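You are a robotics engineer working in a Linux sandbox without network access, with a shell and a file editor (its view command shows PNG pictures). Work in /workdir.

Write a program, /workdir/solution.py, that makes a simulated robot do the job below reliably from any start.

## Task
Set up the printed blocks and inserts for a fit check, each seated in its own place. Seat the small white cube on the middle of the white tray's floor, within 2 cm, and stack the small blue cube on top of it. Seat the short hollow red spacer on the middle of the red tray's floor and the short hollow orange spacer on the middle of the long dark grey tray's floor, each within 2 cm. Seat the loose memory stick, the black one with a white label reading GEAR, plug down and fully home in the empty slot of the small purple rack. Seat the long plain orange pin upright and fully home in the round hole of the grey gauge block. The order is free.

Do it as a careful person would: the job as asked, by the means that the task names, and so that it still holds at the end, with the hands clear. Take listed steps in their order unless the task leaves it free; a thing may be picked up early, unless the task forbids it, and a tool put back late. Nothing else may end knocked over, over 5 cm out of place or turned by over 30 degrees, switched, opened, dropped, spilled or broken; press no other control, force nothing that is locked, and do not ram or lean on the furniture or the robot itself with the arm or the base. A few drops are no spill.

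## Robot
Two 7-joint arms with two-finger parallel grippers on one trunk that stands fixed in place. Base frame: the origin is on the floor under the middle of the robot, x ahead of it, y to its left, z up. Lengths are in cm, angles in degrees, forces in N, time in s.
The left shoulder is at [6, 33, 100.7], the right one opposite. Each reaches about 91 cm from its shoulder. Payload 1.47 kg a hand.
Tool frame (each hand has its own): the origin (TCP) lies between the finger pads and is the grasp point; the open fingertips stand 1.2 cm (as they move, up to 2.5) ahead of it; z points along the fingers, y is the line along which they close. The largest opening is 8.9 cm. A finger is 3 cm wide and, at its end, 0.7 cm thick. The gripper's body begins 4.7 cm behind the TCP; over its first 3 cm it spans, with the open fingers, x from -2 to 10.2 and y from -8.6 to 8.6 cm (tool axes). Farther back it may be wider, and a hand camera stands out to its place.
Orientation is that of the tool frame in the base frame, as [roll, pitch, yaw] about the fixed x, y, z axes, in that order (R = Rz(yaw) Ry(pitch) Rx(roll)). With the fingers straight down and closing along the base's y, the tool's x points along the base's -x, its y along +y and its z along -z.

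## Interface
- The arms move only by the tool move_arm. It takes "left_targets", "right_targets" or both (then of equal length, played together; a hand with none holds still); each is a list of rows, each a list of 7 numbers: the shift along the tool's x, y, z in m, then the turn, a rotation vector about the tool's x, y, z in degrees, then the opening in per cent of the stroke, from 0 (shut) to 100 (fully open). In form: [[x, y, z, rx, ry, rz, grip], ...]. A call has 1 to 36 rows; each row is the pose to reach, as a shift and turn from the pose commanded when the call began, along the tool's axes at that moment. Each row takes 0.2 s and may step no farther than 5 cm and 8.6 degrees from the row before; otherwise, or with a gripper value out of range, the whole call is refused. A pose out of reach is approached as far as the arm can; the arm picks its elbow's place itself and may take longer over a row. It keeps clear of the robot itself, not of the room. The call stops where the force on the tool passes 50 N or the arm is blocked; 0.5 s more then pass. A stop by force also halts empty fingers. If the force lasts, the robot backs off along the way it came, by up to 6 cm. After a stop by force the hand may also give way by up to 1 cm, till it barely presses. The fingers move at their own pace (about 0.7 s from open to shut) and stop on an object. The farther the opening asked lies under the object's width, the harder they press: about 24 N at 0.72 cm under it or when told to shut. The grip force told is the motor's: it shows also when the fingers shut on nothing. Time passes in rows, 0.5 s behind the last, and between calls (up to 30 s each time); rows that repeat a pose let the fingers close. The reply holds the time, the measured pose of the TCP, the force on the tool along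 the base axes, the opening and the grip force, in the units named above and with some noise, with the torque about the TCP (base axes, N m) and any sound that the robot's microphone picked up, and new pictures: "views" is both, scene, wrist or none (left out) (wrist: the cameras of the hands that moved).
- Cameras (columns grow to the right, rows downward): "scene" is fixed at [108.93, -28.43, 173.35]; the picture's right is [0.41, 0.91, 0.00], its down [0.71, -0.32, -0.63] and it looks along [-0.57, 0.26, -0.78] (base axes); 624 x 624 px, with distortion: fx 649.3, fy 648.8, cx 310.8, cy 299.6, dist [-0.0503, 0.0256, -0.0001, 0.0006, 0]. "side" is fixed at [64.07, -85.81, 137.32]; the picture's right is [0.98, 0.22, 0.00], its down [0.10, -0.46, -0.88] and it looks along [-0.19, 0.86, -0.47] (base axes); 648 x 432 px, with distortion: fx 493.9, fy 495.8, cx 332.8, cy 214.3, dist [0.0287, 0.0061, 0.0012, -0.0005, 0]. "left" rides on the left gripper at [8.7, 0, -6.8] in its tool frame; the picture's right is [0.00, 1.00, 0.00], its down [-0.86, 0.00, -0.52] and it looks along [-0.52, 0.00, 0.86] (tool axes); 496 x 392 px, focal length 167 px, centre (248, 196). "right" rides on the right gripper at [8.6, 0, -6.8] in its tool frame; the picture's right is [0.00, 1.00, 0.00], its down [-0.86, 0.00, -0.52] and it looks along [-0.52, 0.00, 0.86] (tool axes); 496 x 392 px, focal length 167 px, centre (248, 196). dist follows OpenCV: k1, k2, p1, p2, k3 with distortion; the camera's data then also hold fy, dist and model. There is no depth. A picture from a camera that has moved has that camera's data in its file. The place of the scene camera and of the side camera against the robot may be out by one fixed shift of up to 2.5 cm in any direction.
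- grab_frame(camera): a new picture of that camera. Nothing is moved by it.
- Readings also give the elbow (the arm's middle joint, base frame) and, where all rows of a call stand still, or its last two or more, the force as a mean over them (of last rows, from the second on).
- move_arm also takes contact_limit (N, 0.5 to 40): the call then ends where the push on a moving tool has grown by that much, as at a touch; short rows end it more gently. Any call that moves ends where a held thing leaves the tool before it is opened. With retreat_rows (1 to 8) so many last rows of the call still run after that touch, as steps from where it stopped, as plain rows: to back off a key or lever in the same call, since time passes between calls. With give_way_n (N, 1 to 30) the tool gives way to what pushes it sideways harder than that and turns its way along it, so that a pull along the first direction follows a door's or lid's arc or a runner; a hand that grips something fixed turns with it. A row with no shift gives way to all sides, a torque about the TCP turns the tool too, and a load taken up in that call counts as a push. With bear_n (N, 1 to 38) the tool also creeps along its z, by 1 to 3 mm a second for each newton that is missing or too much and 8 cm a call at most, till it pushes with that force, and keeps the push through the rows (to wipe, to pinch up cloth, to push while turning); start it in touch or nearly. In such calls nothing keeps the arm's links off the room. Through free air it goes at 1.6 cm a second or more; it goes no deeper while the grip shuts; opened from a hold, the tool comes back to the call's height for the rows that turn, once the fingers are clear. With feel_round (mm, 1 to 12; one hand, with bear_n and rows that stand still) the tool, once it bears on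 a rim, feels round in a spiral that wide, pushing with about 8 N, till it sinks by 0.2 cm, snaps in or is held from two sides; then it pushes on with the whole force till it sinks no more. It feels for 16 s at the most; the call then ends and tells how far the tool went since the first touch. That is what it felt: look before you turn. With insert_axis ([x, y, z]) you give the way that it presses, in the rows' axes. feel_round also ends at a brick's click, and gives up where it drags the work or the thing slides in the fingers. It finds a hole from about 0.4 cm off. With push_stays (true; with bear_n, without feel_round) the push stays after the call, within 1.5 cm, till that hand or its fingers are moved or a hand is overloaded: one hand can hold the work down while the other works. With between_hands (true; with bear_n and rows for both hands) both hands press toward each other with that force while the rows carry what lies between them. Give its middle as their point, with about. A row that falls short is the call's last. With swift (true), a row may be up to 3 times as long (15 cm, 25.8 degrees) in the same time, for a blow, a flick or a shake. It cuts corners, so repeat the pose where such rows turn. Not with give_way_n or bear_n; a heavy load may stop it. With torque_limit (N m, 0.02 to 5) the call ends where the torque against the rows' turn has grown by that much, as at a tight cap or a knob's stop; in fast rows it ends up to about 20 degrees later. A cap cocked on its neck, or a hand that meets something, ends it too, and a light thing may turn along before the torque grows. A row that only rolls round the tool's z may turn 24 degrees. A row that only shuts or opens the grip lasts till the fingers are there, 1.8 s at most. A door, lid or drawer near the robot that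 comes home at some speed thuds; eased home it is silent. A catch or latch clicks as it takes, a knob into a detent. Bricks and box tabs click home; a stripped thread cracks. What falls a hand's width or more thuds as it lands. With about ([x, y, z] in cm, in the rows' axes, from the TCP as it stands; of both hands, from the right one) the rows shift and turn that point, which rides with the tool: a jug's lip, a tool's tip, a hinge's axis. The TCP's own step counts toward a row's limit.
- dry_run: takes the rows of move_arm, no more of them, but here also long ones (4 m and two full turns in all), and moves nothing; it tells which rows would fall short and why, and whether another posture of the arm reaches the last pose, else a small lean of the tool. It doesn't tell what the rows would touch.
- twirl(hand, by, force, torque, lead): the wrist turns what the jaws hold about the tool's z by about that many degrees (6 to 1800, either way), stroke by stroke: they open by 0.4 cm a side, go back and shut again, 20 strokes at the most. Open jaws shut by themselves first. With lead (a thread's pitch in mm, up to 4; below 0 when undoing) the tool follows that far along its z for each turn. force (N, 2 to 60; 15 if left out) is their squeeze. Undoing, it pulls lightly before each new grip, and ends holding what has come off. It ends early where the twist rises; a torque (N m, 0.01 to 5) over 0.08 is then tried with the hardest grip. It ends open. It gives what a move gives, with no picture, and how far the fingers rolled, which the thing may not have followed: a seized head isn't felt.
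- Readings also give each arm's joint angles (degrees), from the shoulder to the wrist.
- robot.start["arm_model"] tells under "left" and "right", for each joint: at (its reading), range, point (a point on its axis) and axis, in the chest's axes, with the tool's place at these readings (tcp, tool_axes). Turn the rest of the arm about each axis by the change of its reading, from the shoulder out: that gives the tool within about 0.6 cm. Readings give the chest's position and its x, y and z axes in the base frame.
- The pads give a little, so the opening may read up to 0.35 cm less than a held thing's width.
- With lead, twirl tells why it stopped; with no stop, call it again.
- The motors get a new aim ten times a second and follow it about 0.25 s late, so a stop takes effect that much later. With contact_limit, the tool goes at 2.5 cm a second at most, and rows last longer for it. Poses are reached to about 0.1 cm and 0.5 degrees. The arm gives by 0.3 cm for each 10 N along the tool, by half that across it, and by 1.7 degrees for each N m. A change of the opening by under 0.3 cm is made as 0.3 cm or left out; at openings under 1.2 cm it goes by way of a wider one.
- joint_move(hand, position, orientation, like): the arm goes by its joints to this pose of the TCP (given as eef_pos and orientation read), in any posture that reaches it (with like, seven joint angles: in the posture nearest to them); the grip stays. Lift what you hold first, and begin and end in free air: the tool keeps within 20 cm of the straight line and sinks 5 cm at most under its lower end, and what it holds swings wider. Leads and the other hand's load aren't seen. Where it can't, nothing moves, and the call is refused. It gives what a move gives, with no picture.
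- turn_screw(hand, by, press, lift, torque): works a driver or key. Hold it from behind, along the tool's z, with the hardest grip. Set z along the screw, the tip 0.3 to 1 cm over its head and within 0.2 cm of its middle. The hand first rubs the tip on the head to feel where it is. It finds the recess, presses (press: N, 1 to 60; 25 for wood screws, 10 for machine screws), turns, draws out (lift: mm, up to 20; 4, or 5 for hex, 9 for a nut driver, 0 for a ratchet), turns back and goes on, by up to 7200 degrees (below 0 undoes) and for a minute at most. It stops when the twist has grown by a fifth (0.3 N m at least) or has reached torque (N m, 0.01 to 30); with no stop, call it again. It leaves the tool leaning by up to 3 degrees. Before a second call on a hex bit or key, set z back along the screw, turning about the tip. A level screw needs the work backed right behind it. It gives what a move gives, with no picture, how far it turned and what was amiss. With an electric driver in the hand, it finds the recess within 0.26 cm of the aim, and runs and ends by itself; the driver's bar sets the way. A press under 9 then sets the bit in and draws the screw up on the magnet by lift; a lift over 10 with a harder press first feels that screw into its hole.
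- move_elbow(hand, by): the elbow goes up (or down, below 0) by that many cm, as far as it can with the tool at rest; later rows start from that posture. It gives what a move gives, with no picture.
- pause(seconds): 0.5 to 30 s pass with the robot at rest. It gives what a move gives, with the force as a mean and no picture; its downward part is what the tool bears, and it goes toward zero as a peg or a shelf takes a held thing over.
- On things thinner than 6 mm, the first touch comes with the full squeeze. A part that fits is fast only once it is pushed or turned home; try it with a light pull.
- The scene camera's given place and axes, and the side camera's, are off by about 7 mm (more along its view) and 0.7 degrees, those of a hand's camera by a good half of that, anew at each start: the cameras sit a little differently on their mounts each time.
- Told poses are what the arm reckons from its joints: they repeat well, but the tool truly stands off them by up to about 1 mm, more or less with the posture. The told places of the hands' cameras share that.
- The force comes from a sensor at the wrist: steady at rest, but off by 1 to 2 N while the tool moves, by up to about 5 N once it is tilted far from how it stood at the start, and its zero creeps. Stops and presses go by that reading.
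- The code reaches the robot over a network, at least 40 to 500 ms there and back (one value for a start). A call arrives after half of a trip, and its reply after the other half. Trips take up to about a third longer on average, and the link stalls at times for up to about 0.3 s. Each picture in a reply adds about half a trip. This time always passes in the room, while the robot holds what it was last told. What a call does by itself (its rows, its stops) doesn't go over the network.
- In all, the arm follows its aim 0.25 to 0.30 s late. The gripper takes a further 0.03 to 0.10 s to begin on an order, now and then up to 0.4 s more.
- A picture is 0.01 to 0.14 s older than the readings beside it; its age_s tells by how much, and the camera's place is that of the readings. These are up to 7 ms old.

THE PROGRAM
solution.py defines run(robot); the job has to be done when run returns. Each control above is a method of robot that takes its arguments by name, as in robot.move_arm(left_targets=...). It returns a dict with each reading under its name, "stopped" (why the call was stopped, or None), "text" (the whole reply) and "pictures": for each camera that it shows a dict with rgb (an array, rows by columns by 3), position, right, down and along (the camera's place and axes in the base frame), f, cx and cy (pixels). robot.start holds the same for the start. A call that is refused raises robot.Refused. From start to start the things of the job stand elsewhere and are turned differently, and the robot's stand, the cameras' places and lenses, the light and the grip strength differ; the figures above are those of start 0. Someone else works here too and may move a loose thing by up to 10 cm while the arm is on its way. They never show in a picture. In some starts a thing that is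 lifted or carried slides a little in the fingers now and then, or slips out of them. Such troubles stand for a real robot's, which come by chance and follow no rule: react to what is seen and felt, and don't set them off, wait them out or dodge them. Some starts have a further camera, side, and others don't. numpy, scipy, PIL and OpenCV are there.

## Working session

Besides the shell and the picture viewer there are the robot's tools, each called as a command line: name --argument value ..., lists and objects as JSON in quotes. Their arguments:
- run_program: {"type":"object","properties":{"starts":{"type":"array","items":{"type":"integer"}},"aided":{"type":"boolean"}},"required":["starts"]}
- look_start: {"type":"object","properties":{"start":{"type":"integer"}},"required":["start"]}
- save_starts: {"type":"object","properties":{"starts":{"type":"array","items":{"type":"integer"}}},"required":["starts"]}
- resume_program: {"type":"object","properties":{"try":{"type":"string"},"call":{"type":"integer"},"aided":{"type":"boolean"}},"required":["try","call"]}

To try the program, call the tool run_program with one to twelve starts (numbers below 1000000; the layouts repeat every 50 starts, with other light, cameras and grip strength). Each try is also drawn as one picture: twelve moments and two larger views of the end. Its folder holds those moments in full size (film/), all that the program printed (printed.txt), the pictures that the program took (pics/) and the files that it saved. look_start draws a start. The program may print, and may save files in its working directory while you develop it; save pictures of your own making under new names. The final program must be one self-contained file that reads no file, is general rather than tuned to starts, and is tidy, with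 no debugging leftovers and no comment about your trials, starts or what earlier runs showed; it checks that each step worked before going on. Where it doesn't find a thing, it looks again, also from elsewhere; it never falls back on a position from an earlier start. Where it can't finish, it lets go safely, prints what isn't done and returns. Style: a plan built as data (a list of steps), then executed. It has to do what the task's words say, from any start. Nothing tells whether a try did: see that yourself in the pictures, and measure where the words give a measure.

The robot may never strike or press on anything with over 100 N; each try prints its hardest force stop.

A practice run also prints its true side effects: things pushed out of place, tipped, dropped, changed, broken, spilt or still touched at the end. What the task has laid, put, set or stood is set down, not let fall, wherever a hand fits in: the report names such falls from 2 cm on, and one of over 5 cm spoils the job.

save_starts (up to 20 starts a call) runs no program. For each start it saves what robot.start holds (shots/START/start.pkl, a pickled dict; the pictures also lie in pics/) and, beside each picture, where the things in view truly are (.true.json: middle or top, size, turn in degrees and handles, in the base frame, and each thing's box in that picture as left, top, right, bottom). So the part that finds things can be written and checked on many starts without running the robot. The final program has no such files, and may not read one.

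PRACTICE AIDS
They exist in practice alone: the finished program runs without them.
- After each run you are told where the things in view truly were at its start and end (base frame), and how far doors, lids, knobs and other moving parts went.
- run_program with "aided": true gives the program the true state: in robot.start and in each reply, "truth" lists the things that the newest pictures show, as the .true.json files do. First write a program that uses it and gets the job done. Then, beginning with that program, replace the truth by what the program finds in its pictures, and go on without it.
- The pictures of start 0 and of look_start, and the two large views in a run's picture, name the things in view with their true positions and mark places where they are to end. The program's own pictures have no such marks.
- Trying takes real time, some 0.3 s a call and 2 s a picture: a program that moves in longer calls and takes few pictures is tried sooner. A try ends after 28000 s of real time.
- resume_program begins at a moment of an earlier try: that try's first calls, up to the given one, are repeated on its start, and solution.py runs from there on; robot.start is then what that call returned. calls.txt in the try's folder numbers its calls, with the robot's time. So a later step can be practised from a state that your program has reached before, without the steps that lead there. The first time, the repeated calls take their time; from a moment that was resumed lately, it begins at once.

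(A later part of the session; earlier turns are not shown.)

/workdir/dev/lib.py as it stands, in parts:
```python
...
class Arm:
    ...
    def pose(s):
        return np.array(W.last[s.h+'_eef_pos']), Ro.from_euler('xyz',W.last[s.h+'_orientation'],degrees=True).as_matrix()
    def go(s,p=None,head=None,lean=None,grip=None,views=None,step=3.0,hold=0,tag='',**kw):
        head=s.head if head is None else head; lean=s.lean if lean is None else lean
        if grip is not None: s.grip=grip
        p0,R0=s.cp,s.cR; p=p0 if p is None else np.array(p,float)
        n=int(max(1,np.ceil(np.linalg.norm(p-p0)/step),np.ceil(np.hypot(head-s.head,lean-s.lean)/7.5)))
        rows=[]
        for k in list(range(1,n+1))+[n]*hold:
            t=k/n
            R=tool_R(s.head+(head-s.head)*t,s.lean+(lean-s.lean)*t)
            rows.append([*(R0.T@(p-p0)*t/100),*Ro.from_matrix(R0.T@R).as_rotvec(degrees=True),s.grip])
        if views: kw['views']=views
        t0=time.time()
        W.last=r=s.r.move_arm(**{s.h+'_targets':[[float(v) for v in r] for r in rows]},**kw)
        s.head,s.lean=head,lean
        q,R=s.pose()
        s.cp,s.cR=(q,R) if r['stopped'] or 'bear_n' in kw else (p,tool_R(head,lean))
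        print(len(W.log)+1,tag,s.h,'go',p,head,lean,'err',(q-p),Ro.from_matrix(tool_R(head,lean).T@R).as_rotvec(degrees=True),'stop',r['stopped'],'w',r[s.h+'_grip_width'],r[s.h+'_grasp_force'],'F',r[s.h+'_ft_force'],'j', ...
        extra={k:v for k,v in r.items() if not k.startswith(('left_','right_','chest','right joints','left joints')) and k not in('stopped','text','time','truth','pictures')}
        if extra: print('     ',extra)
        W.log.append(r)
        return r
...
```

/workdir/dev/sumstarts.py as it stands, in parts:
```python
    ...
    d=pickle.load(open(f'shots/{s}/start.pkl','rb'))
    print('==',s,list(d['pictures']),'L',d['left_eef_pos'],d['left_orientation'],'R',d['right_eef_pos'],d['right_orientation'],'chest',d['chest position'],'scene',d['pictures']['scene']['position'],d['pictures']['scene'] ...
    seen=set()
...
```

```bash
mkdir -p /workdir/parts; cd /workdir; cat > parts/a_geometry.py <<'E'
"""Sets up the printed blocks and inserts for a fit check.

Lengths are in cm and angles in degrees. Places are in the base frame unless a name says otherwise.
"""
from dataclasses import dataclass, field, replace
from functools import cache, cached_property
from typing import Callable

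import cv2
import numpy as np
from scipy.spatial.transform import Rotation


class Mishap(Exception):
    """Something did not go as planned, and the step has to be begun again."""


# ------------------------------------------------------------------------------------------ poses

def wrap(angle, period=360):
    return (angle + period / 2) % period - period / 2


def level(heading):
    """The level unit vector with this heading."""
    return np.array([np.cos(np.radians(heading)), np.sin(np.radians(heading)), 0.0])


@dataclass(frozen=True, eq=False)
class Pose:
    """Where a thing or a hand is. Its own y axis is always level.

    At lean 0 its z axis points up and its x axis along the heading. Leaning swings its foot (a hand's
    fingers) toward the heading, so at lean 90 it lies flat. A hand's camera is on its +x side.
    """
    at: np.ndarray
    heading: float = 0.0
    lean: float = 0.0

    @cached_property
    def axes(self):
        ahead, side, up = level(self.heading), level(self.heading + 90), np.array([0.0, 0.0, 1.0])
        cos, sin = np.cos(np.radians(self.lean)), np.sin(np.radians(self.lean))
        return np.column_stack([cos * ahead + sin * up, side, cos * up - sin * ahead])

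    def place(self, points):
        """Takes points from this pose's own axes into the base frame."""
        return self.at + np.asarray(points, float) @ self.axes.T

    def local(self, points):
        return (np.asarray(points, float) - self.at) @ self.axes

    def moved(self, shift):
        return replace(self, at=self.at + shift)

    def raised(self, height):
        return self.moved([0, 0, height])

    def way_to(self, other, step, turn):
        """Evenly spaced poses up to the other one, at most step and turn apart."""
        shift, swing, tip = other.at - self.at, other.heading - self.heading, other.lean - self.lean
        count = max(1, int(np.ceil(max(np.linalg.norm(shift) / step, np.hypot(swing, tip) / turn))))
        return [Pose(self.at + t * shift, self.heading + t * swing, self.lean + t * tip)
                for t in np.arange(1, count + 1) / count]

    def carried(self, hold):
        """The pose of a thing that this hand has in that hold (its pose in the hand's own axes)."""
        return Pose(self.place(hold.at), self.heading, self.lean + hold.lean)

    def carrier(self, hold):
        """The pose of the hand that has this thing in that hold."""
        hand = replace(self, lean=self.lean - hold.lean)
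        return hand.moved(-hand.axes @ hold.at)


# ----------------------------------------------------------------------------------------- things

def outline(length, width, radius=0.0, corner_points=5):
    """The corners, anticlockwise, of a rectangle whose corners are rounded with this radius."""
    turns = np.linspace(0, 90, corner_points) if radius else [0]
    signs = [(1, 1), (-1, 1), (-1, -1), (1, -1)]
    return np.array([np.multiply(sign, [length / 2 - radius, width / 2 - radius]) + radius * level(90 * k + turn)[:2]
                     for k, sign in enumerate(signs) for turn in turns])


def circle(diameter):
    return np.array([diameter / 2 * level(turn)[:2] for turn in range(0, 360, 15)])


@dataclass(frozen=True, eq=False)
class Prism:
    """A convex part of a thing, in the thing's own axes."""
    ring: np.ndarray
    bottom: float
    top: float
    colour: str
    hollow: np.ndarray = None       # the ring of a hole or a tray's inside
    floor: float = None             # how high a tray's inside lies

    @cached_property
    def corners(self):
        return np.array([[x, y, z] for z in (self.bottom, self.top) for x, y in self.ring])


@dataclass(frozen=True, eq=False)
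class Kind:
    """The make of a thing. Its own origin is its middle, and its z axis points up when it stands."""
    size: tuple
    parts: tuple
    period: float                   # it looks the same after a turn by this much; 0 if it is round
    leans: tuple = (0,)             # the ways it can rest
    bare: float = None              # how much of its foot the fingers leave free; None if it is not to be lifted

    def half_height(self, lean):
        return self.size[2 if abs(lean) < 45 else 0] / 2

    @cached_property
    def corners(self):
        return np.vstack([part.corners for part in self.parts])


def cube(colour):
    return Kind((2, 2, 2), (Prism(outline(2, 2), -1, 1, colour),), period=90, bare=0.3)


def rod(colour, height, bare, hollow=None):
    part = Prism(circle(2.4), -height / 2, height / 2, colour, hollow)
    return Kind((2.4, 2.4, height), (part,), period=0, leans=(0, 90), bare=bare)


def tray(colour, width, length, height):
    inside = outline(width - 1.6, length - 1.6, 0.8)
    part = Prism(outline(width, length, 1.6), -height / 2, height / 2, colour, inside, TRAY_FLOOR - height / 2)
    return Kind((width, length, height), (part,), period=180)


TRAY_FLOOR = 0.3
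SLOT = np.array([0, 1.7])           # the rack's empty slot; the other stick stands opposite
KINDS = {
    "white tray": tray("white", 16, 24, 3.0),
    "red tray": tray("red", 13, 15, 3.5),
    "dark tray": tray("dark", 14, 34, 2.5),
    "gauge": Kind((6, 7, 3.5), (Prism(outline(6, 7), -1.75, 1.75, "grey", circle(2.5)),), period=180),
    "rack": Kind((3.2, 6.4, 1.4), (Prism(outline(3.2, 6.4), -0.7, 0.7, "purple", outline(0.7, 1.5) + SLOT),
                                   Prism(outline(0.8, 1.8) - SLOT, 0.9, 4.9, "white")), period=360),
    "pin": rod("orange", 6, bare=3.5),
    "stick": Kind((0.8, 1.8, 5.2), (Prism(outline(0.8, 1.8), -1.4, 2.6, "black"),
                                    Prism(outline(0.45, 1.2), -2.6, -1.4, "steel")), period=180, leans=(90,), bare=2.0),
    "white cube": cube("white"),
    "blue cube": cube("blue"),
    "red spacer": rod("red", 2, bare=0.3, hollow=circle(1.0)),
    "orange spacer": rod("orange", 2, bare=0.3, hollow=circle(1.0)),
}


# -------------------------------------------------------------------------- the hand and its room

def hand_boxes(opening):
    """Boxes round the hand, as low and high corners in its own axes."""
    gap = opening / 2
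    tip = -np.interp(opening, [4.5, OPEN], [FINGER_TIP, 1.2])
    finger = [((-1.5, gap, tip), (1.5, gap + 0.8, tip + 1.2)),
              ((-1.6, gap, tip + 1.2), (1.6, gap + 1.2, tip + 3.8)),
              ((-1.7, gap, tip + 3.8), (1.7, gap + 2.6, 3.5)),
              ((-2.0, 1.0, 3.5), (2.0, gap + 4.5, 8.5))]
    mirrored = [((x0, -y1, z0), (x1, -y0, z1)) for (x0, y0, z0), (x1, y1, z1) in finger]
    body = [((-2.7, -5.5, 4.4), (2.7, 5.5, 8.0)), ((-4.1, -5.5, 8.0), (4.1, 5.5, 28.0)),
            ((-6.2, -1.9, 7.8), (-3.5, 1.9, 12.3)), ((7.3, -1.8, 6.0), (11.6, 1.8, 10.0)),
            ((3.7, -1.8, 8.0), (9.5, 1.8, 12.8))]
    return np.array(finger + mirrored + body)


def skin(low, high, spacing):
    """Points all over the faces of a box."""
    ticks = [np.linspace(a, b, 1 + int(np.ceil((b - a) / spacing))) for a, b in zip(low, high)]
    points = np.stack(np.meshgrid(*ticks), -1).reshape(-1, 3)
    return points[((points == low) | (points == high)).any(1)]


@cache
def hand_points(opening):
    return np.vstack([skin(low, high, 0.5 if low[2] < 0 else 1.2) for low, high in hand_boxes(opening)])


OPEN = 8.88
FINGER_TIP = 2.5                    # how far the tips stand ahead of the TCP unless they are wide open
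FINGER_HALF_WIDTH = 1.5

CELL = 0.2                          # the maps of the bench have cells of this size
MAP_ORIGIN = np.array([15.0, -85.0])
MAP_SHAPE = (450, 850)


def cells(points):
    index = np.clip(np.rint((points[..., :2] - MAP_ORIGIN) / CELL).astype(int), 0, np.subtract(MAP_SHAPE, 1))
    return index[..., 0], index[..., 1]


def fill(picture, points, value):
    """Sets the cells of a map that lie under a convex body."""
    hull = cv2.convexHull(np.float32((points[:, :2] - MAP_ORIGIN)[:, ::-1] / CELL))
    cv2.fillConvexPoly(picture, np.int32(np.rint(hull * 16)), float(value), shift=4)


def height_map(ground, poses):
    """The ground with these things standing on it."""
    heights = ground.copy()
    for name, pose in poses.items():
        for part in KINDS[name].parts:
            own, corners = np.zeros_like(heights), pose.place(part.corners)
            fill(own, corners, corners[:, 2].max())
            if part.floor is not None:
                floor = pose.place([[x, y, part.floor] for x, y in part.hollow * 0.95])
                fill(own, floor, floor[0, 2])
            np.maximum(heights, own, out=heights)
    return heights


def disc(radius):
    return cv2.getStructuringElement(cv2.MORPH_ELLIPSE, (2 * round(radius / CELL) + 1,) * 2)


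class Terrain:
    """Tells how much room there is round points above a height map."""
    MARGINS = (2.0, 1.0, 0.6, 0.2)

    def __init__(self, heights):
        self.heights = heights
        self.widened = [cv2.dilate(heights, disc(margin)) for margin in self.MARGINS]

    def room(self, points):
        """How far the points could be moved sideways without touching; 0 if they are not clear."""
        under = cells(points)
        return next((margin for margin, heights in zip(self.MARGINS, self.widened)
                     if (points[:, 2] > heights[under]).all()), 0)

    def lift_needed(self, points):
        """How far the points have to go up to be well clear of everything."""
        return (self.widened[0][cells(points)] + 1.5 - points[:, 2]).max()


E
cat > parts/b_arm.py <<'E'
# ------------------------------------------------------------------------------------------- arms

class Arm:
    """One arm. Every move is laid out from the measured pose, and checked."""
    FLIP = np.diag([1.0, -1.0, -1.0])       # from a hand's own axes to the tool's
    MOST_ROWS = 36
    WRIST_BACK, WRIST_ASIDE, STRETCH = 24.7, 7.6, 63.0

    def __init__(self, robot, hand):
        self.robot, self.hand, self.reading = robot, hand, robot.start
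        self.shoulder = np.add(robot.start["chest position"],
                               robot.start["arm_model"][hand]["point"][0] @ np.array(robot.start["chest axes"]))
        self.side = np.sign(self.shoulder[1])
        self.opening = OPEN
        self.heading = self.bearing(self.read("eef_pos"))
        self.heading = self.pose.heading

    def read(self, what):
        return np.array(self.reading[f"{self.hand}_{what}"], float)

    @property
    def tool_axes(self):
        return Rotation.from_euler("xyz", self.read("orientation"), degrees=True).as_matrix()

    @property
    def pose(self):
        _, side, up = (self.tool_axes @ self.FLIP).T
        heading = self.heading + wrap(np.degrees(np.arctan2(-side[0], side[1])) - self.heading)
        return Pose(self.read("eef_pos"), heading, np.degrees(np.arctan2(-up @ level(heading), up[2])))

    def bearing(self, at):
        return np.degrees(np.arctan2(at[1] - self.shoulder[1], at[0] - self.shoulder[0]))

    def unwound(self, pose):
        """The same pose, with the heading that the wrist reaches without a full turn."""
        bearing = self.bearing(pose.at)
        return replace(pose, heading=bearing + wrap(pose.heading - bearing))

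    def strain(self, pose):
        """How awkward a pose is for this arm; infinite if it is out of reach."""
        x, y, z = pose.local(self.shoulder)
        stretch = np.hypot(np.hypot(x, y) - self.WRIST_ASIDE, z - self.WRIST_BACK)
        if stretch > self.STRETCH:
            return np.inf
        twist = wrap(pose.heading - self.bearing(pose.at))
        return (twist / 70) ** 2 + (max(stretch - 55, 0) / 4) ** 2 + (max(25 - stretch, 0) / 4) ** 2

    def rows(self, poses):
        at, axes = self.read("eef_pos"), self.tool_axes
        turns = Rotation.from_matrix([axes.T @ pose.axes @ self.FLIP for pose in poses]).as_rotvec(degrees=True)
        return [[*map(float, (pose.at - at) @ axes / 100), *map(float, turn), self.grip_percent]
                for pose, turn in zip(poses, turns)]

    @property
    def grip_percent(self):
        return float(100 * self.opening / OPEN)

    def can_follow(self, stops):
        stops = [self.pose, *stops]
        poses = [pose for a, b in zip(stops, stops[1:]) for pose in a.way_to(b, 15, 30)]
        try:
            reply = self.robot.dry_run(**{f"{self.hand}_targets": self.rows(poses)})
        except self.robot.Refused:
            return False
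        return not any("fall short" in key for key in reply)

    def send(self, rows, **options):
        self.reading = self.robot.move_arm(**{f"{self.hand}_targets": rows}, **options)
        self.heading = self.pose.heading
        return self.reading["stopped"]

    def follow(self, poses, **options):
        """Goes through the poses; returns why it stopped early, or None."""
        for first in range(0, len(poses), self.MOST_ROWS):
            batch = poses[first:first + self.MOST_ROWS]
            self.heading = (self.heading + batch[-1].heading) / 2
            if stopped := self.send(self.rows(batch), **options):
                return stopped
        if np.linalg.norm(self.pose.at - poses[-1].at) > 1:
            raise Mishap(f"the {self.hand} hand fell short of its pose")
        return None

    def move(self, pose, step=3.0):
        if stopped := self.follow(self.pose.way_to(pose, step, 7)):
            raise Mishap(f"the {self.hand} hand was stopped: {stopped}")

    def lower(self, pose, past=0.0, slow=1.0):
        """Goes down to a pose and so far past it, slowly at the end; returns how high over it a touch came, or None."""
        near = pose.raised(min(slow, self.pose.at[2] - pose.at[2]))
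        stopped = self.follow(self.pose.way_to(near, 0.5, 3) + near.way_to(pose.raised(-past), 0.08, 3), contact_limit=3.5)
        return self.pose.at[2] - pose.at[2] if stopped else None

    def stand(self, rows=1, **options):
        return self.send([[0.0] * 6 + [self.grip_percent]] * rows, **options)

    def grip(self, opening):
        self.opening = opening
        self.stand()

    def holds(self, name):
        return self.opening == 0 and abs(self.read("grip_width") - KINDS[name].size[1] + 0.1) < 0.35


E
cat > parts/d_job.py <<'E'
# --------------------------------------------------------------------------------------- planning

HOVER = 7.0                         # a hand looks from this high over where it takes or leaves a thing
SKIM = 0.2                          # the fingers stay this far over what a lying thing rests on
PLAY = (1.1, 0.7, 0.4)              # gaps to choose from between each finger and the thing


@dataclass(frozen=True)
class Goal:
    """The poses, all equally good, in which a thing may end."""
    poses: list
    depth: float = 0.0              # how far it then is down a hole


@dataclass(frozen=True)
class Route:
    """One way for one arm to bring a thing to its goal."""
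    arm: Arm
    pick: Pose
    opening: float
    hold: Pose
    end: Pose
    cost: float


def grasps(kind, pose, stand_up):
    """Yields hand poses that take a thing where it rests, each with the hold that it gives."""
    lying = abs(pose.lean) > 45
    if lying:
        ways = [pose, replace(pose, heading=pose.heading + 180, lean=pose.lean if kind.period == 0 else -pose.lean)]
    else:
        ways = [replace(pose, heading=pose.heading + turn) for turn in range(0, 360, kind.period or 15)]
    for way in ways:
        for lean in (45, 50, 55) if stand_up else (0, 15, 30, 40):
            if stand_up and way.lean < 0:
                continue
            sin, cos = np.sin(np.radians(lean)), np.cos(np.radians(lean))
            up = (SKIM if lying else kind.bare) + FINGER_HALF_WIDTH * sin - kind.half_height(way.lean)
            ahead = kind.size[2] / 2 - kind.bare - FINGER_HALF_WIDTH * cos if stand_up else 1.1 * sin
            tips = Pose(way.at + ahead * level(way.heading) + [0, 0, up], way.heading, lean)
            hand = tips.moved(FINGER_TIP * tips.axes[:, 2])
            yield hand, Pose(hand.local(way.at), 0, way.lean - lean)


def tightness(room):
    return 0.6 / room if room else np.inf


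def room_for(terrain, name, pose, hand, opening, depth=0.0):
    """The room round a hand that has its fingers about a resting thing; 0 if the thing's own place is taken."""
    kind = KINDS[name]
    body = pose.raised(depth + 0.3).place(kind.corners * [0.6, 0.6, 1] if abs(pose.lean) < 45 else kind.corners)
    body = np.vstack([body, body.mean(0)])
    if (body[:, 2] < terrain.heights[cells(body)]).any():
        return 0
    return terrain.room(hand.place(hand_points(opening)))


def endings(terrain, arm, name, hold, goal):
    """The poses of a goal in which an arm can leave a thing from this hold, with their costs, best first."""
    found = []
    for pose in goal.poses:
        hand = pose.carrier(hold)
        strain = max(arm.strain(hand), arm.strain(hand.raised(HOVER + goal.depth)))
        if strain < np.inf and abs(hand.lean) < 65:
            room = room_for(terrain, name, pose, hand, KINDS[name].size[1] + 2 * PLAY[-1], goal.depth)
            found.append((strain + tightness(room), pose))
    return sorted((entry for entry in found if entry[0] < np.inf), key=lambda entry: entry[0])


def routes(terrain, arms, name, start, goal):
    """The ways to bring a thing from where it rests to a goal with one grip, best first."""
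    kind, found, known = KINDS[name], [], {}
    stand_up = abs(start.lean) > 45 > abs(goal.poses[0].lean)
    liked_lean = 50 if stand_up else 10 if goal.depth else 30
    for pick, hold in grasps(kind, start, stand_up):
        able = [(arm, strain) for arm in arms if (strain := max(arm.strain(pick), arm.strain(pick.raised(HOVER)))) < np.inf]
        if not able:
            continue
        openings = [kind.size[1] + 2 * play for play in PLAY]
        tight, opening = min((tightness(room_for(terrain, name, start, pick, opening)) + 0.5 / play, opening)
                             for play, opening in zip(PLAY, openings))
        for arm, strain in able if tight < np.inf else []:
            if (arm, hold.lean) not in known:
                known[arm, hold.lean] = endings(terrain, arm, name, hold, goal)[:2]
            hand = arm.unwound(pick)
            effort = min(abs(hand.heading - arm.pose.heading) / 60 + abs(hand.lean - arm.pose.lean) / 30
                         + np.linalg.norm(hand.at - arm.pose.at) / 50, 0.8)
            found += [Route(arm, hand, opening, hold, end, strain + tight + cost + effort + abs(pick.lean - liked_lean) / 20)
                      for cost, end in known[arm, hold.lean]]
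    return sorted(found, key=lambda route: route.cost)


# ---------------------------------------------------------------------------------------- the job

class Job:
    def __init__(self, robot):
        self.robot = robot
        self.arms = [Arm(robot, "left"), Arm(robot, "right")]
        self.scene = Scene()
        self.load = None            # the arm, the thing's name and the hold, while a thing is held

    # Moving about

    def travel(self, arm, target):
        """Goes up as far as needed, across and down to a pose in free air."""
        start, target = arm.pose, arm.unwound(target)
        points = hand_points(max(arm.opening, 2.4))
        if self.load and self.load[0] is arm:
            points = np.vstack([points, self.load[2].place(KINDS[self.load[1]].corners)])
        terrain = self.scene.terrain()
        height = max(pose.at[2] + terrain.lift_needed(pose.place(points)) for pose in [start, *start.way_to(target, 1.5, 5)])
        if height > start.at[2] + 0.2:
            arm.move(start.raised(height - start.at[2]))
        if height > target.at[2] + 0.2:
            arm.move(target.raised(height - target.at[2]))
        arm.move(target)

    def park(self, arm):
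        spot = Pose(arm.shoulder + [21, 19 * arm.side, 19], 0, 10)
        if np.linalg.norm(arm.pose.at - spot.at) > 2:
            self.travel(arm, arm.pose.raised(max(0, self.scene.bench + 18 - arm.pose.at[2])))
            self.travel(arm, spot)

    def make_way_for(self, arm):
        for other in self.arms:
            if other is not arm:
                self.park(other)

    # Looking

    def look(self, arm, *needed):
        """Brings the scene up to date from this hand's camera."""
        self.scene.update(arm, self.robot)
        for name in needed:
            if name not in self.scene.poses:
                raise Mishap(f"the {name} is not where it was")

    def survey(self):
        for arm in self.arms:
            self.make_way_for(arm) if self.scene.poses else None
            arm.move(Pose(np.array([44, 32 * arm.side, 116.0]), -90 * arm.side, 20))
            arm.move(Pose(np.array([36, 24 * arm.side, 116.0]), 0, 35))
            self.look(arm)

    # Choosing how to move a thing

    def goal(self, step):
        base, half = self.scene.poses[step.base], KINDS[step.thing].half_height(0)
        at = base.place(step.spot) + [0, 0, half - step.depth]
        return Goal([Pose(at, base.heading + turn) for turn in step.turns], step.depth)

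    def workable(self, found):
        """The first route that its arm can really follow, or None."""
        for route in found[:16]:
            end = route.arm.unwound(route.end.carrier(route.hold))
            if route.arm.can_follow([route.pick.raised(HOVER), route.pick, route.pick.raised(HOVER), end.raised(HOVER), end]):
                return route
        return None

    def spare_goal(self, name, spot, lean):
        at = spot + [0, 0, KINDS[name].half_height(lean)]
        return Goal([Pose(at, heading, lean) for heading in range(0, 360, 15)])

    def relay(self, name, goal):
        """A spot on the bench, within reach, from which a thing can go on to its goal; None if there is none."""
        terrain, start = self.scene.terrain(without=[name]), self.scene.poses[name]
        best = None
        for spot in self.scene.free_spots(name)[:4]:
            rests = [Pose(spot + [0, 0, KINDS[name].half_height(0)])] if 0 in KINDS[name].leans else []
            if abs(start.lean) > 45:
                rests += [Pose(spot + [0, 0, KINDS[name].half_height(90)], heading, 90) for heading in (-30, 0, 30)]
            for rest in rests:
                there = Goal(equivalents(KINDS[name], rest))
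                first, then = routes(terrain, self.arms, name, start, there), routes(terrain, self.arms, name, rest, goal)
                if first and then and (best is None or first[0].cost + then[0].cost < best[0]):
                    best = first[0].cost + then[0].cost, there
        return best and best[1]

    # Taking and leaving

    def fetch(self, name, goal):
        """Picks a thing up in a hold that suits the goal."""
        for _ in range(5):
            terrain = self.scene.terrain(without=[name])
            route = self.workable(routes(terrain, self.arms, name, self.scene.poses[name], goal))
            if route is None:
                raise Mishap(f"no grip on the {name} suits")
            arm, hover = route.arm, route.pick.raised(HOVER)
            if self.scene.just_seen(name, arm) and len(arm.pose.way_to(hover, 2.5, 10)) == 1:
                return self.take(name, route)
            self.make_way_for(arm)
            arm.opening = OPEN
            self.travel(arm, hover)
            self.look(arm, name)
        raise Mishap(f"the {name} does not stay put")

    def take(self, name, route):
        arm, lying = route.arm, abs(self.scene.poses[name].lean) > 45
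        arm.opening = route.opening
        arm.move(route.pick.raised(HOVER - 1))
        touch = arm.lower(route.pick, past=SKIM + 0.3 if lying else 0)
        if touch is not None:
            if touch > 0.3:
                arm.move(route.pick.raised(HOVER))
                raise Mishap(f"the fingers met something over the {name}")
            arm.move(route.pick.raised(touch + SKIM))
        arm.grip(0)
        if not arm.holds(name):
            raise Mishap(f"the fingers did not close on the {name}")
        del self.scene.poses[name]
        self.load = arm, name, route.hold
        arm.move(arm.pose.raised(2), step=1.0)

    def bring(self, goal_of):
        """Carries the load over its goal and lines it up there; returns the hand's pose at the goal."""
        arm, name, _ = self.load
        looked = False
        for _ in range(5):
            goal, hold = goal_of(), self.load[2]
            found = endings(self.scene.terrain(), arm, name, hold, goal)
            if not found:
                raise Mishap(f"the {name} cannot be left at its goal")
            _, end = min(found, key=lambda entry: entry[0] + min(abs(wrap(entry[1].heading - arm.pose.heading)) / 30, 0.8))
            hand = arm.unwound(end.carrier(hold))
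            hover = hand.raised(goal.depth + 3)
            if looked and np.linalg.norm(hover.at[:2] - arm.pose.at[:2]) < 1.5:
                return hand
            self.travel(arm, hover)
            self.load = arm, name, self.scene.hold_seen(arm, name, hold, self.robot)
            self.look(arm)
            looked = True
        raise Mishap(f"the {name} could not be lined up")

    def release(self):
        arm, name, hold = self.load
        if not arm.holds(name):
            raise Mishap(f"the {name} is no longer in the fingers")
        arm.grip(KINDS[name].size[1] + 2 * PLAY[-1])
        rest = arm.pose.carried(hold)
        self.scene.poses[name], self.load = replace(rest, lean=90 * round(rest.lean / 90)), None
        arm.move(arm.pose.raised(HOVER), step=1.0)
        arm.grip(OPEN)
        self.look(arm, name)

    def set_down(self, goal_of):
        """Lowers the load till it stands, and lets go."""
        hand = self.bring(goal_of)
        arm, name, _ = self.load
        touch = arm.lower(hand, past=1.0)
        if touch is None or touch > 1.0:
            raise Mishap(f"the {name} did not touch down where it should")
        self.release()

    def tap_in(self, goal_of):
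        """Tries the slot with light taps, at the likeliest places first, and pushes the load home."""
        hand, depth = self.bring(goal_of), goal_of().depth
        arm, name, _ = self.load
        for across, along in TAPS:
            aim = hand.moved(across * level(hand.heading) + along * level(hand.heading + 90))
            arm.move(aim.raised(depth + 0.4))
            touch = arm.lower(aim, past=0.5, slow=depth + 0.4)
            if touch is not None and touch < depth / 2:
                return self.release()
            arm.move(arm.pose.raised(0.4))
        raise Mishap(f"the {name} found no way in")

    def feel_in(self, goal_of):
        """Lets the load feel its way into the hole, and pushes it home."""
        hand, depth = self.bring(goal_of), goal_of().depth
        arm, name, _ = self.load
        arm.move(hand.raised(depth + 1))
        touch = arm.lower(hand, past=0.5, slow=depth + 1)
        if touch is not None and touch > 0.5:
            arm.stand(3, bear_n=10, feel_round=4, insert_axis=[float(v) for v in -arm.tool_axes[2]])
        if arm.pose.at[2] > hand.at[2] + 0.6:
            raise Mishap(f"the {name} did not go down the hole")
        self.release()

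    def recover(self):
        """Leaves both hands empty and clear of the bench."""
        if self.load and self.load[0].holds(self.load[1]):
            arm, name, hold = self.load
            arm.move(arm.pose.raised(4), step=1.0)
            self.put_aside(name)
        self.load = None
        for arm in self.arms:
            if arm.opening < OPEN:
                arm.grip(max(arm.opening, float(arm.read("grip_width")) + 0.8))
                arm.move(arm.pose.raised(max(0, self.scene.bench + 14 - arm.pose.at[2])), step=1.0)
                arm.grip(OPEN)

    def put_aside(self, name):
        lean = KINDS[name].leans[0]
        goal = Goal([pose for spot in self.scene.free_spots(name)[:4] for pose in self.spare_goal(name, spot, lean).poses])
        self.set_down(lambda: goal)

    # Steps

    def done(self, step):
        poses = self.scene.poses
        if step.thing not in poses or step.base not in poses:
            return False
        miss = poses[step.thing].at - self.goal(step).poses[0].at
        return np.hypot(*miss[:2]) < step.within and abs(miss[2]) < 0.5 and abs(poses[step.thing].lean) < 20

    def perform(self, step):
        name, poses = step.thing, self.scene.poses
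        for needed in (name, step.base):
            if needed not in poses:
                self.look(self.arms[0], needed)
        goal = self.goal(step)
        if not self.workable(routes(self.scene.terrain(without=[name]), self.arms, name, poses[name], goal)):
            if there := self.relay(name, goal):
                print("relay", name)
                self.fetch(name, there)
                self.set_down(lambda: there)
            else:
                for other in [other for other in poses if KINDS[other].bare and other != name]:
                    if routes(self.scene.terrain(without=[name, other]), self.arms, name, poses[name], goal):
                        print("aside", other)
                        spots = [pose for spot in self.scene.free_spots(other)[:4] for pose in self.spare_goal(other, spot, 0).poses]
                        self.fetch(other, Goal(spots))
                        self.set_down(lambda: Goal(spots))
                        break
        self.fetch(name, goal)
        step.seat(self, lambda: self.goal(step))


def equivalents(kind, pose):
    if abs(pose.lean) > 45:
        return [pose, replace(pose, heading=pose.heading + 180, lean=-pose.lean)]
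    return [replace(pose, heading=heading) for heading in range(0, 360, 15)]


TAPS = sorted(((0.18 * i, 0.22 * j) for i in range(-2, 3) for j in range(-1, 2)), key=lambda tap: np.hypot(tap[0], 1.5 * tap[1]))


@dataclass(frozen=True)
class Step:
    thing: str
    base: str                       # what it is to stand on or in
    spot: tuple                     # where on that, in the base's own axes
    seat: Callable
    within: float                   # how far off the spot it may be found to count as done
    depth: float = 0.0              # how far it goes down a hole there
    turns: tuple = tuple(range(0, 360, 15))     # the headings that it may have against its base
    after: str = None               # the thing that has to be in its place first


def tray_middle(name):
    return 0, 0, KINDS[name].parts[0].floor


PLAN = [
    Step("white cube", "white tray", tray_middle("white tray"), Job.set_down, within=1.2),
    Step("blue cube", "white cube", (0, 0, 1), Job.set_down, within=0.6, after="white cube"),
    Step("red spacer", "red tray", tray_middle("red tray"), Job.set_down, within=1.2),
    Step("orange spacer", "dark tray", tray_middle("dark tray"), Job.set_down, within=1.2),
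    Step("stick", "rack", (*SLOT, 0.7), Job.tap_in, within=0.8, depth=1.0, turns=(0, 180)),
    Step("pin", "gauge", (0, 0, 1.75), Job.feel_in, within=0.6, depth=3.0),
]


def run(robot):
    job = Job(robot)
    job.survey()
    for step in PLAN:
        for _ in range(4):
            if job.done(step):
                break
            try:
                job.perform(step)
            except Mishap as mishap:
                print(f"{step.thing}: {mishap}")
                job.recover()
                job.look(job.arms[0])
    for arm in job.arms:
        job.park(arm)
    print("not done:", [step.thing for step in PLAN if not job.done(step)])
E
cat > parts/c_truth.py <<'E'
def truth_poses(reply, old={}):
    out={}; T=reply.get('truth',[])
    by=lambda n:[t for t in T if t['name']==n]
    def P(t,dh=90):
        lean=90 if t.get('tilt',0)>45 and t['tilt']<135 else 0
        return Pose(np.array(t['centre'],float),t['yaw']+dh,lean)
    for names,key in ((('white cube','blue cube'),'printed test cube'),(('red spacer','orange spacer'),'printed spacer')):
        ts=by(key)
        if len(ts)==2:
            for n,t in zip(names,ts): out[n]=P(t)
        elif len(ts)==1:
            c=[n for n in names if n in old]
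            if c:
                n=min(c,key=lambda n:np.linalg.norm(old[n].at-ts[0]['centre'])); out[n]=P(ts[0])
    for n in('white cube','blue cube'):
        if n in out: out[n]=replace(out[n],lean=0)
    for t in by('printed test pin'): out['pin']=P(t)
    for t in by('bore gauge'): out['gauge']=P(t).raised(0.05)
    for t in by('stick rack'): out['rack']=P(t)
    ts=by('memory stick')
    if len(ts)==2: out['stick']=P(ts[0])
    for n,key in (('white tray','finished parts tray'),('red tray','scrap tray'),('dark tray','small prints tray')):
        for t in by(key):
            c=t.get('top') or t['centre']; out[n]=Pose(np.array([c[0],c[1],90+KINDS[n].size[2]/2]),t['yaw']+90)
    return out

class Scene:
    bench=90.0
    def __init__(s): s.poses={}; s.seen=None; s.all={}
    def terrain(s,without=()):
        return Terrain(height_map(np.full(MAP_SHAPE,90,np.float32),{n:p for n,p in s.poses.items() if n not in without}))
    def update(s,arm,robot):
        r=robot.grab_frame(camera='scene'); t=truth_poses(r,s.all); s.all.update(t)
        for n,p in t.items():
            if not (arm.opening==0 and np.linalg.norm(p.at-arm.pose.at)<5 and n not in s.poses): s.poses[n]=p
        s.seen=arm,arm.pose.at
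    def just_seen(s,name,arm): return s.seen[0] is arm and np.linalg.norm(s.seen[1]-arm.pose.at)<0.2
    def hold_seen(s,arm,name,hold,robot):
        r=robot.grab_frame(camera=arm.hand); s.all[name]=arm.pose.carried(hold); t=truth_poses(r,s.all)
        if name not in t: return hold
        new=replace(hold,at=arm.pose.local(t[name].at))
        if np.linalg.norm(new.at-hold.at)>0.2: print('hold',name,hold.at.round(2),new.at.round(2))
        return new
    def free_spots(s,name):
        h=s.terrain([name]).heights; free=(h<90.1).astype(np.uint8)
        gx=s.all['gauge'].at[0]; free[:cells(np.array([gx-17,0]))[0]]=0; free[cells(np.array([gx+20,0]))[0]:]=0
        d=cv2.distanceTransform(free,cv2.DIST_L2,5)*CELL
        P=np.array([[x,y,90.] for x in range(30,66,3) for y in range(-30,31,3)]); dd=d[cells(P)]
        c=np.hypot(P[:,0]-45,P[:,1])/10+6/np.clip(dd,0.1,7)*3
        return [P[i] for i in np.argsort(c) if dd[i]>4]


E
cat > dev/wrap_tail.py <<'E'


# ---- development wrapper
_run=run
class _Spy:
    def __init__(s,robot): s._r=robot; s.start=robot.start; s.Refused=robot.Refused; s.log=[('start',{},robot.start)]
    def __getattr__(s,n):
        f=getattr(s._r,n)
        def g(**kw):
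            r=f(**kw); s.log.append((n,kw,r)); return r
        return g
def run(robot):
    import pickle,traceback
    spy=_Spy(robot)
    try: _run(spy)
    except Exception: traceback.print_exc(); print(traceback.format_exc()[-900:])
    finally: pickle.dump(spy.log,open('log.pkl','wb'))
E
cat parts/a_geometry.py parts/b_arm.py parts/c_truth.py parts/d_job.py dev/wrap_tail.py > solution.py; python3 -c "import solution"
```

```text
(no output)
```

run_program --starts '[0]' --aided true

```text
start 0: the program ran to its end; ended at 240 s after 133 calls; force stops 0; side effects: none; picture: runs/006_start0/film.png
truly, at the start (base frame, cm): printed test cube middle [41.7, -0.3, 91.0], turned 11.0 degrees; finished parts tray top [68.0, -8.5, 90.3], turned -90.0 degrees; printed test cube middle [55.0, -11.3, 91.0], turned 88.0 degrees; printed spacer middle [50.1, -31.9, 91.0], turned 135.0 degrees; scrap tray top [64.4, -31.9, 90.3], turned -132.0 degrees; printed spacer middle [44.5, -14.0, 91.0], turned -17.0 degrees; small prints tray top [48.9, 35.3, 90.3], turned -140.0 degrees; memory stick middle [49.1, 2.0, 93.9], turned -90.0 degrees; left rack slot top [50.0, -18.3, 90.4], turned -90.0 degrees; printed test pin middle [47.2, 12.4, 93.0], turned -103.0 degrees; gauge bore top [50.0, 3.0, 90.5], turned -90.0 degrees; bore gauge middle [50.0, 3.0, 91.7], turned -90.0 degrees; memory stick middle [50.0, -21.7, 93.0], turned -90.0 degrees; stick rack middle [50.0, -20.0, 90.7], turned -90.0 degrees; small prints tray middle [48.9, 35.3, 91.2], turned -140.0 degrees; printer purge button middle [76.9, 16.5, 105.2], slid to -0.0 (shut 0.0, open 0.2)
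truly, at the end (base frame, cm): printed test cube middle [68.0, -8.4, 91.4], turned 15.0 degrees; finished parts tray top [68.0, -8.5, 90.3], turned -90.0 degrees; printed test cube middle [68.0, -8.5, 93.4], turned 91.0 degrees; printed spacer middle [64.4, -31.9, 91.4], turned 138.0 degrees; scrap tray top [64.4, -31.9, 90.3], turned -132.0 degrees; printed spacer middle [48.9, 35.4, 91.4], turned -21.0 degrees; small prints tray top [48.9, 35.3, 90.3], turned -140.0 degrees; memory stick middle [42.1, -9.0, 92.6], turned -106.0 degrees; left rack slot top [50.0, -18.3, 90.4], turned -90.0 degrees; printed test pin middle [50.0, 2.9, 93.5], turned -105.0 degrees; gauge bore top [50.0, 3.0, 90.5], turned -90.0 degrees; small prints tray middle [48.9, 35.3, 91.2], turned -140.0 degrees
truly, parts that move: printer purge button slides from 0 (shut) to 2 (open) mm: -0 at the start, -0 to -0 on the way, -0 at the end; printer print button slides from 0 (shut) to 2 (open) mm: -0 at the start, -0 to -0 on the way, -0 at the end; printer home button slides from 0 (shut) to 2 (open) mm: -0 at the start, -0 to -0 on the way, -0 at the end; printer heat button slides from 0 (shut) to 2 (open) mm: -0 at the start, -0 to -0 on the way, -0 at the end; printer unload button slides from 0 (shut) to 2 (open) mm: -0 at the start, -0 to -0 on the way, -0 at the end; printer power switch turns from -12 (shut) to 12 (open) degrees: 12 at the start, 12 to 12 on the way, 12 at the end; printer stop button slides from 0 (shut) to 2 (open) mm: -0 at the start, -0 to -0 on the way, -0 at the end; printer bed out button slides from 0 (shut) to 2 (open) mm: -0 at the start, -0 to -0 on the way, -0 at the end
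stick: no grip on the stick suits
stick: no grip on the stick suits
stick: no grip on the stick suits
stick: no grip on the stick suits
aside stick
hold stick [-0.49  0.   -3.39] [-0.37 -0.02 -3.65]
not done: ['stick']
```

```bash
cd /workdir; cat > dev/off1.py <<'E'
import sys,pickle,json; sys.path.insert(0,'/workdir')
import solution as S, numpy as np
np.set_printoptions(precision=2,suppress=True)
class R: pass
L=pickle.load(open('runs/006_start0/log.pkl','rb'))
r=R(); r.start=L[0][2]
arms=[S.Arm(r,'left'),S.Arm(r,'right')]
print([(a.shoulder,a.heading) for a in arms])
sc=S.Scene(); sc.poses=S.truth_poses(r.start)
t=sc.terrain(['stick','white cube','blue cube','orange spacer','red spacer'])
k=S.KINDS['stick']; p=sc.poses['stick']; print(p)
base=sc.poses['rack']; goal=S.Goal([S.Pose(base.place((0,1.7,0.7))+[0,0,1.6],h) for h in (0,180)],1.0)
for pick,hold in S.grasps(k,p,True):
    print(pick,hold,[a.strain(pick) for a in arms],[S.room_for(t,'stick',p,pick,o) for o in (4,3.2,2.6)])
    for g in goal.poses:
        h=g.carrier(hold); pts=h.place(S.hand_points(2.6)); bad=pts[:,2]<=t.widened[-1][S.cells(pts)]
        print('   ',h,[a.strain(h) for a in arms],S.room_for(t,'stick',g,h,2.6,1.0),h.local(pts[bad])[:4].tolist())
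for n,kw,rep in L:
    if n=='dry_run': print([ (k,v) for k,v in rep.items() if 'short' in k])
E
python3 dev/off1.py
```

```text
[(array([  6.01,  33.  , 100.71]), np.float64(-180.0)), (array([  5.99, -33.  , 100.71]), np.float64(179.8))]
Pose(at=array([49.1,  2. , 93.9]), heading=0.0, lean=90)
Pose(at=array([46.87,  2.  , 96.53]), heading=0.0, lean=45) Pose(at=array([-0.28,  0.  , -3.43]), heading=0, lean=45) [np.float64(0.2821542594619083), np.float64(0.3359228513100321)] [2.0, 2.0, 2.0]
    Pose(at=array([ 52.63, -18.3 ,  95.23]), heading=0, lean=-45.0) [inf, np.float64(3.7070439155904147)] 0 [[-1.599999999999997, -2.5, -1.3000000000000023], [9.45, -1.8, 6.000000000000003], [10.525, -1.8, 6.000000000000006], [10.525000000000002, -1.8, 6.999999999999996]]
    Pose(at=array([ 47.37, -18.3 ,  95.23]), heading=180, lean=-45.0) [np.float64(3.3898645751155874), np.float64(5.431340106212945)] 0 [[-1.5999999999999972, 2.4999999999999996, -1.3000000000000025]]
Pose(at=array([46.82,  2.  , 96.46]), heading=0.0, lean=50) Pose(at=array([-0.49,  0.  , -3.39]), heading=0, lean=40) [np.float64(0.2826760658975603), np.float64(0.3365067873858695)] [2.0, 2.0, 2.0]
    Pose(at=array([ 52.56, -18.3 ,  95.28]), heading=0, lean=-40.0) [inf, np.float64(2.2990247966239927)] 0 [[-1.599999999999996, -2.5, -1.2999999999999998], [11.600000000000001, -1.7999999999999998, 6.000000000000006]]
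    Pose(at=array([ 47.44, -18.3 ,  95.28]), heading=180, lean=-40.0) [np.float64(3.3924407216400048), np.float64(5.2553609864457)] 0 [[-1.5999999999999963, 2.4999999999999996, -1.3]]
Pose(at=array([46.79,  2.  , 96.36]), heading=0.0, lean=55) Pose(at=array([-0.69,  0.  , -3.3 ]), heading=0, lean=35) [np.float64(0.2829736588081491), np.float64(0.33683976139721505)] [2.0, 2.0, 2.0]
    Pose(at=array([ 52.46, -18.3 ,  95.31]), heading=0, lean=-35.0) [inf, np.float64(1.1725762956593897)] 0 [[-1.5999999999999979, -2.5, -1.3000000000000052], [-1.5999999999999983, -2.5, -0.8666666666666738]]
    Pose(at=array([ 47.54, -18.3 ,  95.31]), heading=180, lean=-35.0) [np.float64(3.3957594926132795), np.float64(5.258019069332215)] 0 [[-1.599999999999998, 2.4999999999999996, -1.3000000000000054], [-1.5999999999999985, 2.4999999999999996, -0.866666666666674]]
[]
[]
[]
[]
[]
[]
[]
[]
[]
[]
[]
[]
[]
[]
[]
[]
```

```bash
cd /workdir; cat > dev/fing.py <<'E'
import sys,pickle; sys.path.insert(0,'/workdir')
import solution as S, numpy as np, cv2
from scipy.spatial.transform import Rotation as Ro
L=pickle.load(open('runs/003_start0/log.pkl','rb'))
ims=[]
for i in (5,7,10,13):
    r=L[i]; p=r['pictures']['right']; w=r['right_grip_width']
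    R=Ro.from_euler('xyz',r['right_orientation'],degrees=True).as_matrix()@np.diag([1,-1,-1]); t=np.array(r['right_eef_pos'])
    sc=3; im=cv2.resize((255*(p['rgb'][:,:,::-1]/255.)**0.6).astype(np.uint8),None,fx=sc,fy=sc,interpolation=cv2.INTER_CUBIC)
    C=np.array([p['right'],p['down'],p['along']])
    for lo,hi in S.hand_boxes(w)[[0,1,2,4,5,6]]:
        P=np.array([[x,y,z] for x in (lo[0],hi[0]) for y in (lo[1],hi[1]) for z in (lo[2],hi[2])])
        c=(P@R.T+t-p['position'])@C.T; uv=(c[:,:2]/c[:,2:]*p['f']+[p['cx'],p['cy']])*sc
        for a in range(8):
            for b in (1,2,4):
                if not a&b: cv2.line(im,tuple(np.int32(uv[a])),tuple(np.int32(uv[a|b])),(0,255,0),1)
    ims.append(im[170*sc:340*sc,120*sc:376*sc]); print(w)
cv2.imwrite('dev/g.png',np.vstack([np.hstack(ims[:2]),np.hstack(ims[2:])]))
E
python3 dev/fing.py
```

```text
3.16
3.16
1.8
1.8
```

View /workdir/dev/g.png

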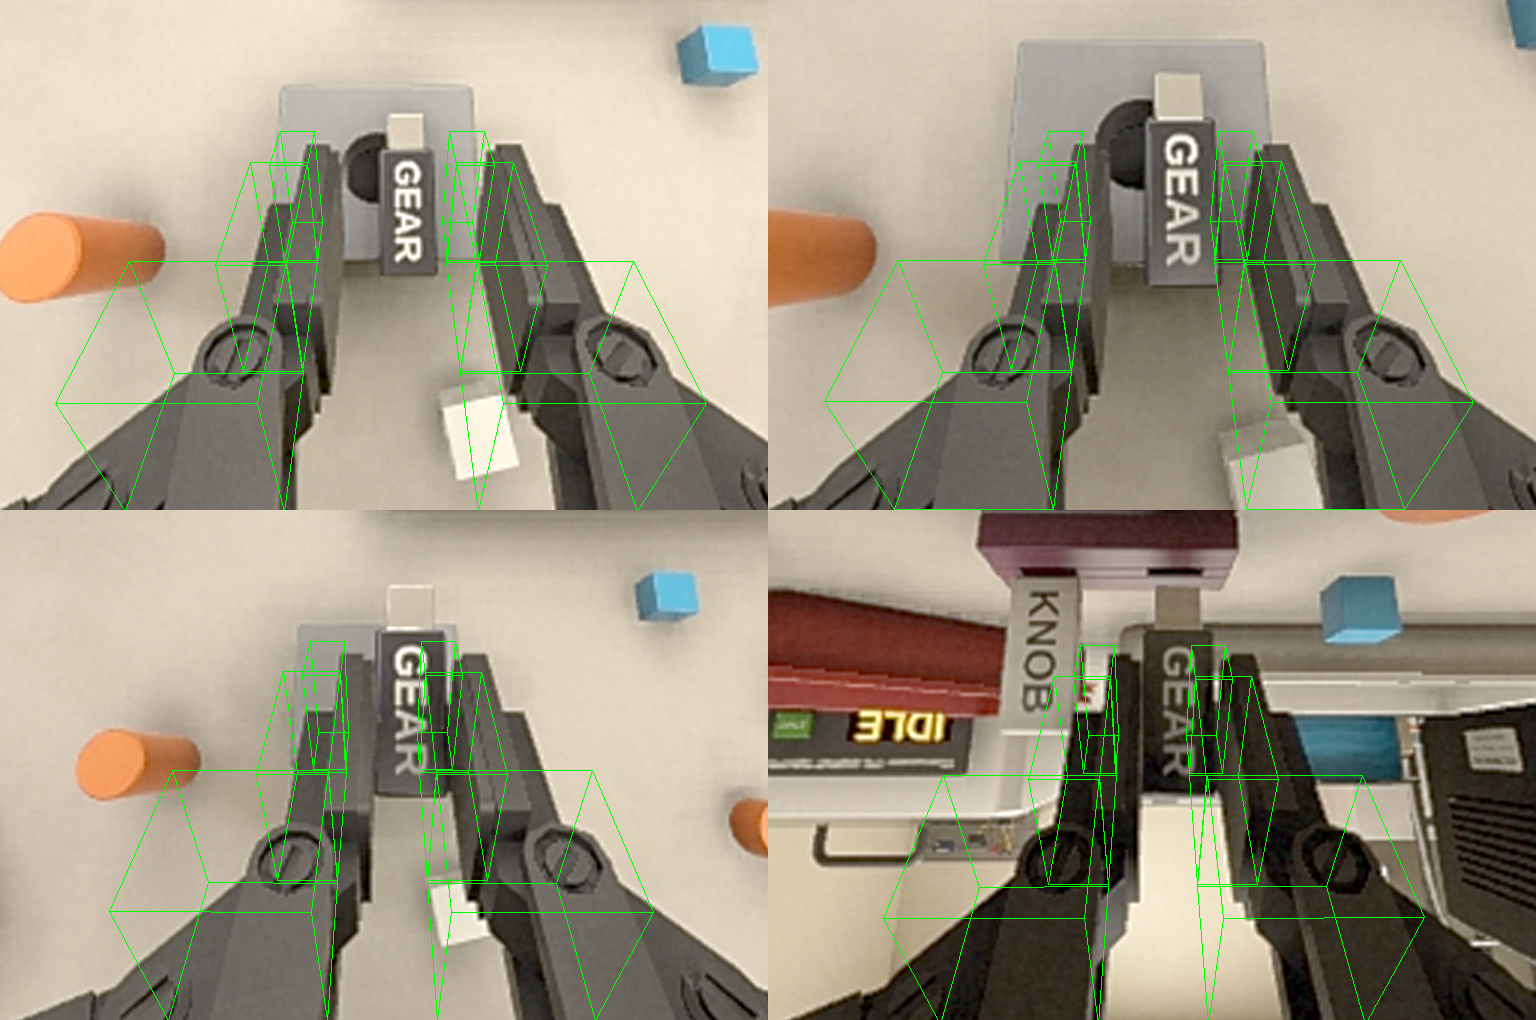

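```bash
cd /workdir; python3 - <<'E'
import re
p='parts/a_geometry.py'; s=open(p).read()
s=s.replace("""((-1.5, gap, tip), (1.5, gap + 0.8, tip + 1.2)),
              ((-1.6, gap, tip + 1.2), (1.6, gap + 1.2, tip + 3.8)),
              ((-1.7, gap, tip + 3.8), (1.7, gap + 2.6, 3.5)),""","""((-1.5, gap, tip), (1.5, gap + 0.7, tip + 1.3)),
              ((-1.5, gap, tip + 1.3), (1.5, gap + 1.0, tip + 3.6)),
              ((-1.7, gap, tip + 3.6), (1.7, gap + 2.6, 3.5)),""")
open(p,'w').write(s)
p='parts/d_job.py'; s=open(p).read()
s=s.replace("PLAY = (1.1, 0.7, 0.4) ","PLAY = (1.1, 0.7, 0.3) ")
open(p,'w').write(s)
E
cat parts/a_geometry.py parts/b_arm.py parts/c_truth.py parts/d_job.py dev/wrap_tail.py > solution.py; python3 dev/off1.py | head -9 | cut -c1-150
```

```text
[(array([  6.01,  33.  , 100.71]), np.float64(-180.0)), (array([  5.99, -33.  , 100.71]), np.float64(179.8))]
Pose(at=array([49.1,  2. , 93.9]), heading=0.0, lean=90)
Pose(at=array([46.87,  2.  , 96.53]), heading=0.0, lean=45) Pose(at=array([-0.28,  0.  , -3.43]), heading=0, lean=45) [np.float64(0.2821542594619083),
    Pose(at=array([ 52.63, -18.3 ,  95.23]), heading=0, lean=-45.0) [inf, np.float64(3.7070439155904147)] 0 [[9.45, -1.8, 6.000000000000003], [10.525,
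    Pose(at=array([ 47.37, -18.3 ,  95.23]), heading=180, lean=-45.0) [np.float64(3.3898645751155874), np.float64(5.431340106212945)] 0.2 []
Pose(at=array([46.82,  2.  , 96.46]), heading=0.0, lean=50) Pose(at=array([-0.49,  0.  , -3.39]), heading=0, lean=40) [np.float64(0.2826760658975603),
    Pose(at=array([ 52.56, -18.3 ,  95.28]), heading=0, lean=-40.0) [inf, np.float64(2.2990247966239927)] 0 [[11.600000000000001, -1.7999999999999998,
    Pose(at=array([ 47.44, -18.3 ,  95.28]), heading=180, lean=-40.0) [np.float64(3.3924407216400048), np.float64(5.2553609864457)] 0.2 []
Pose(at=array([46.79,  2.  , 96.36]), heading=0.0, lean=55) Pose(at=array([-0.69,  0.  , -3.3 ]), heading=0, lean=35) [np.float64(0.2829736588081491),
```

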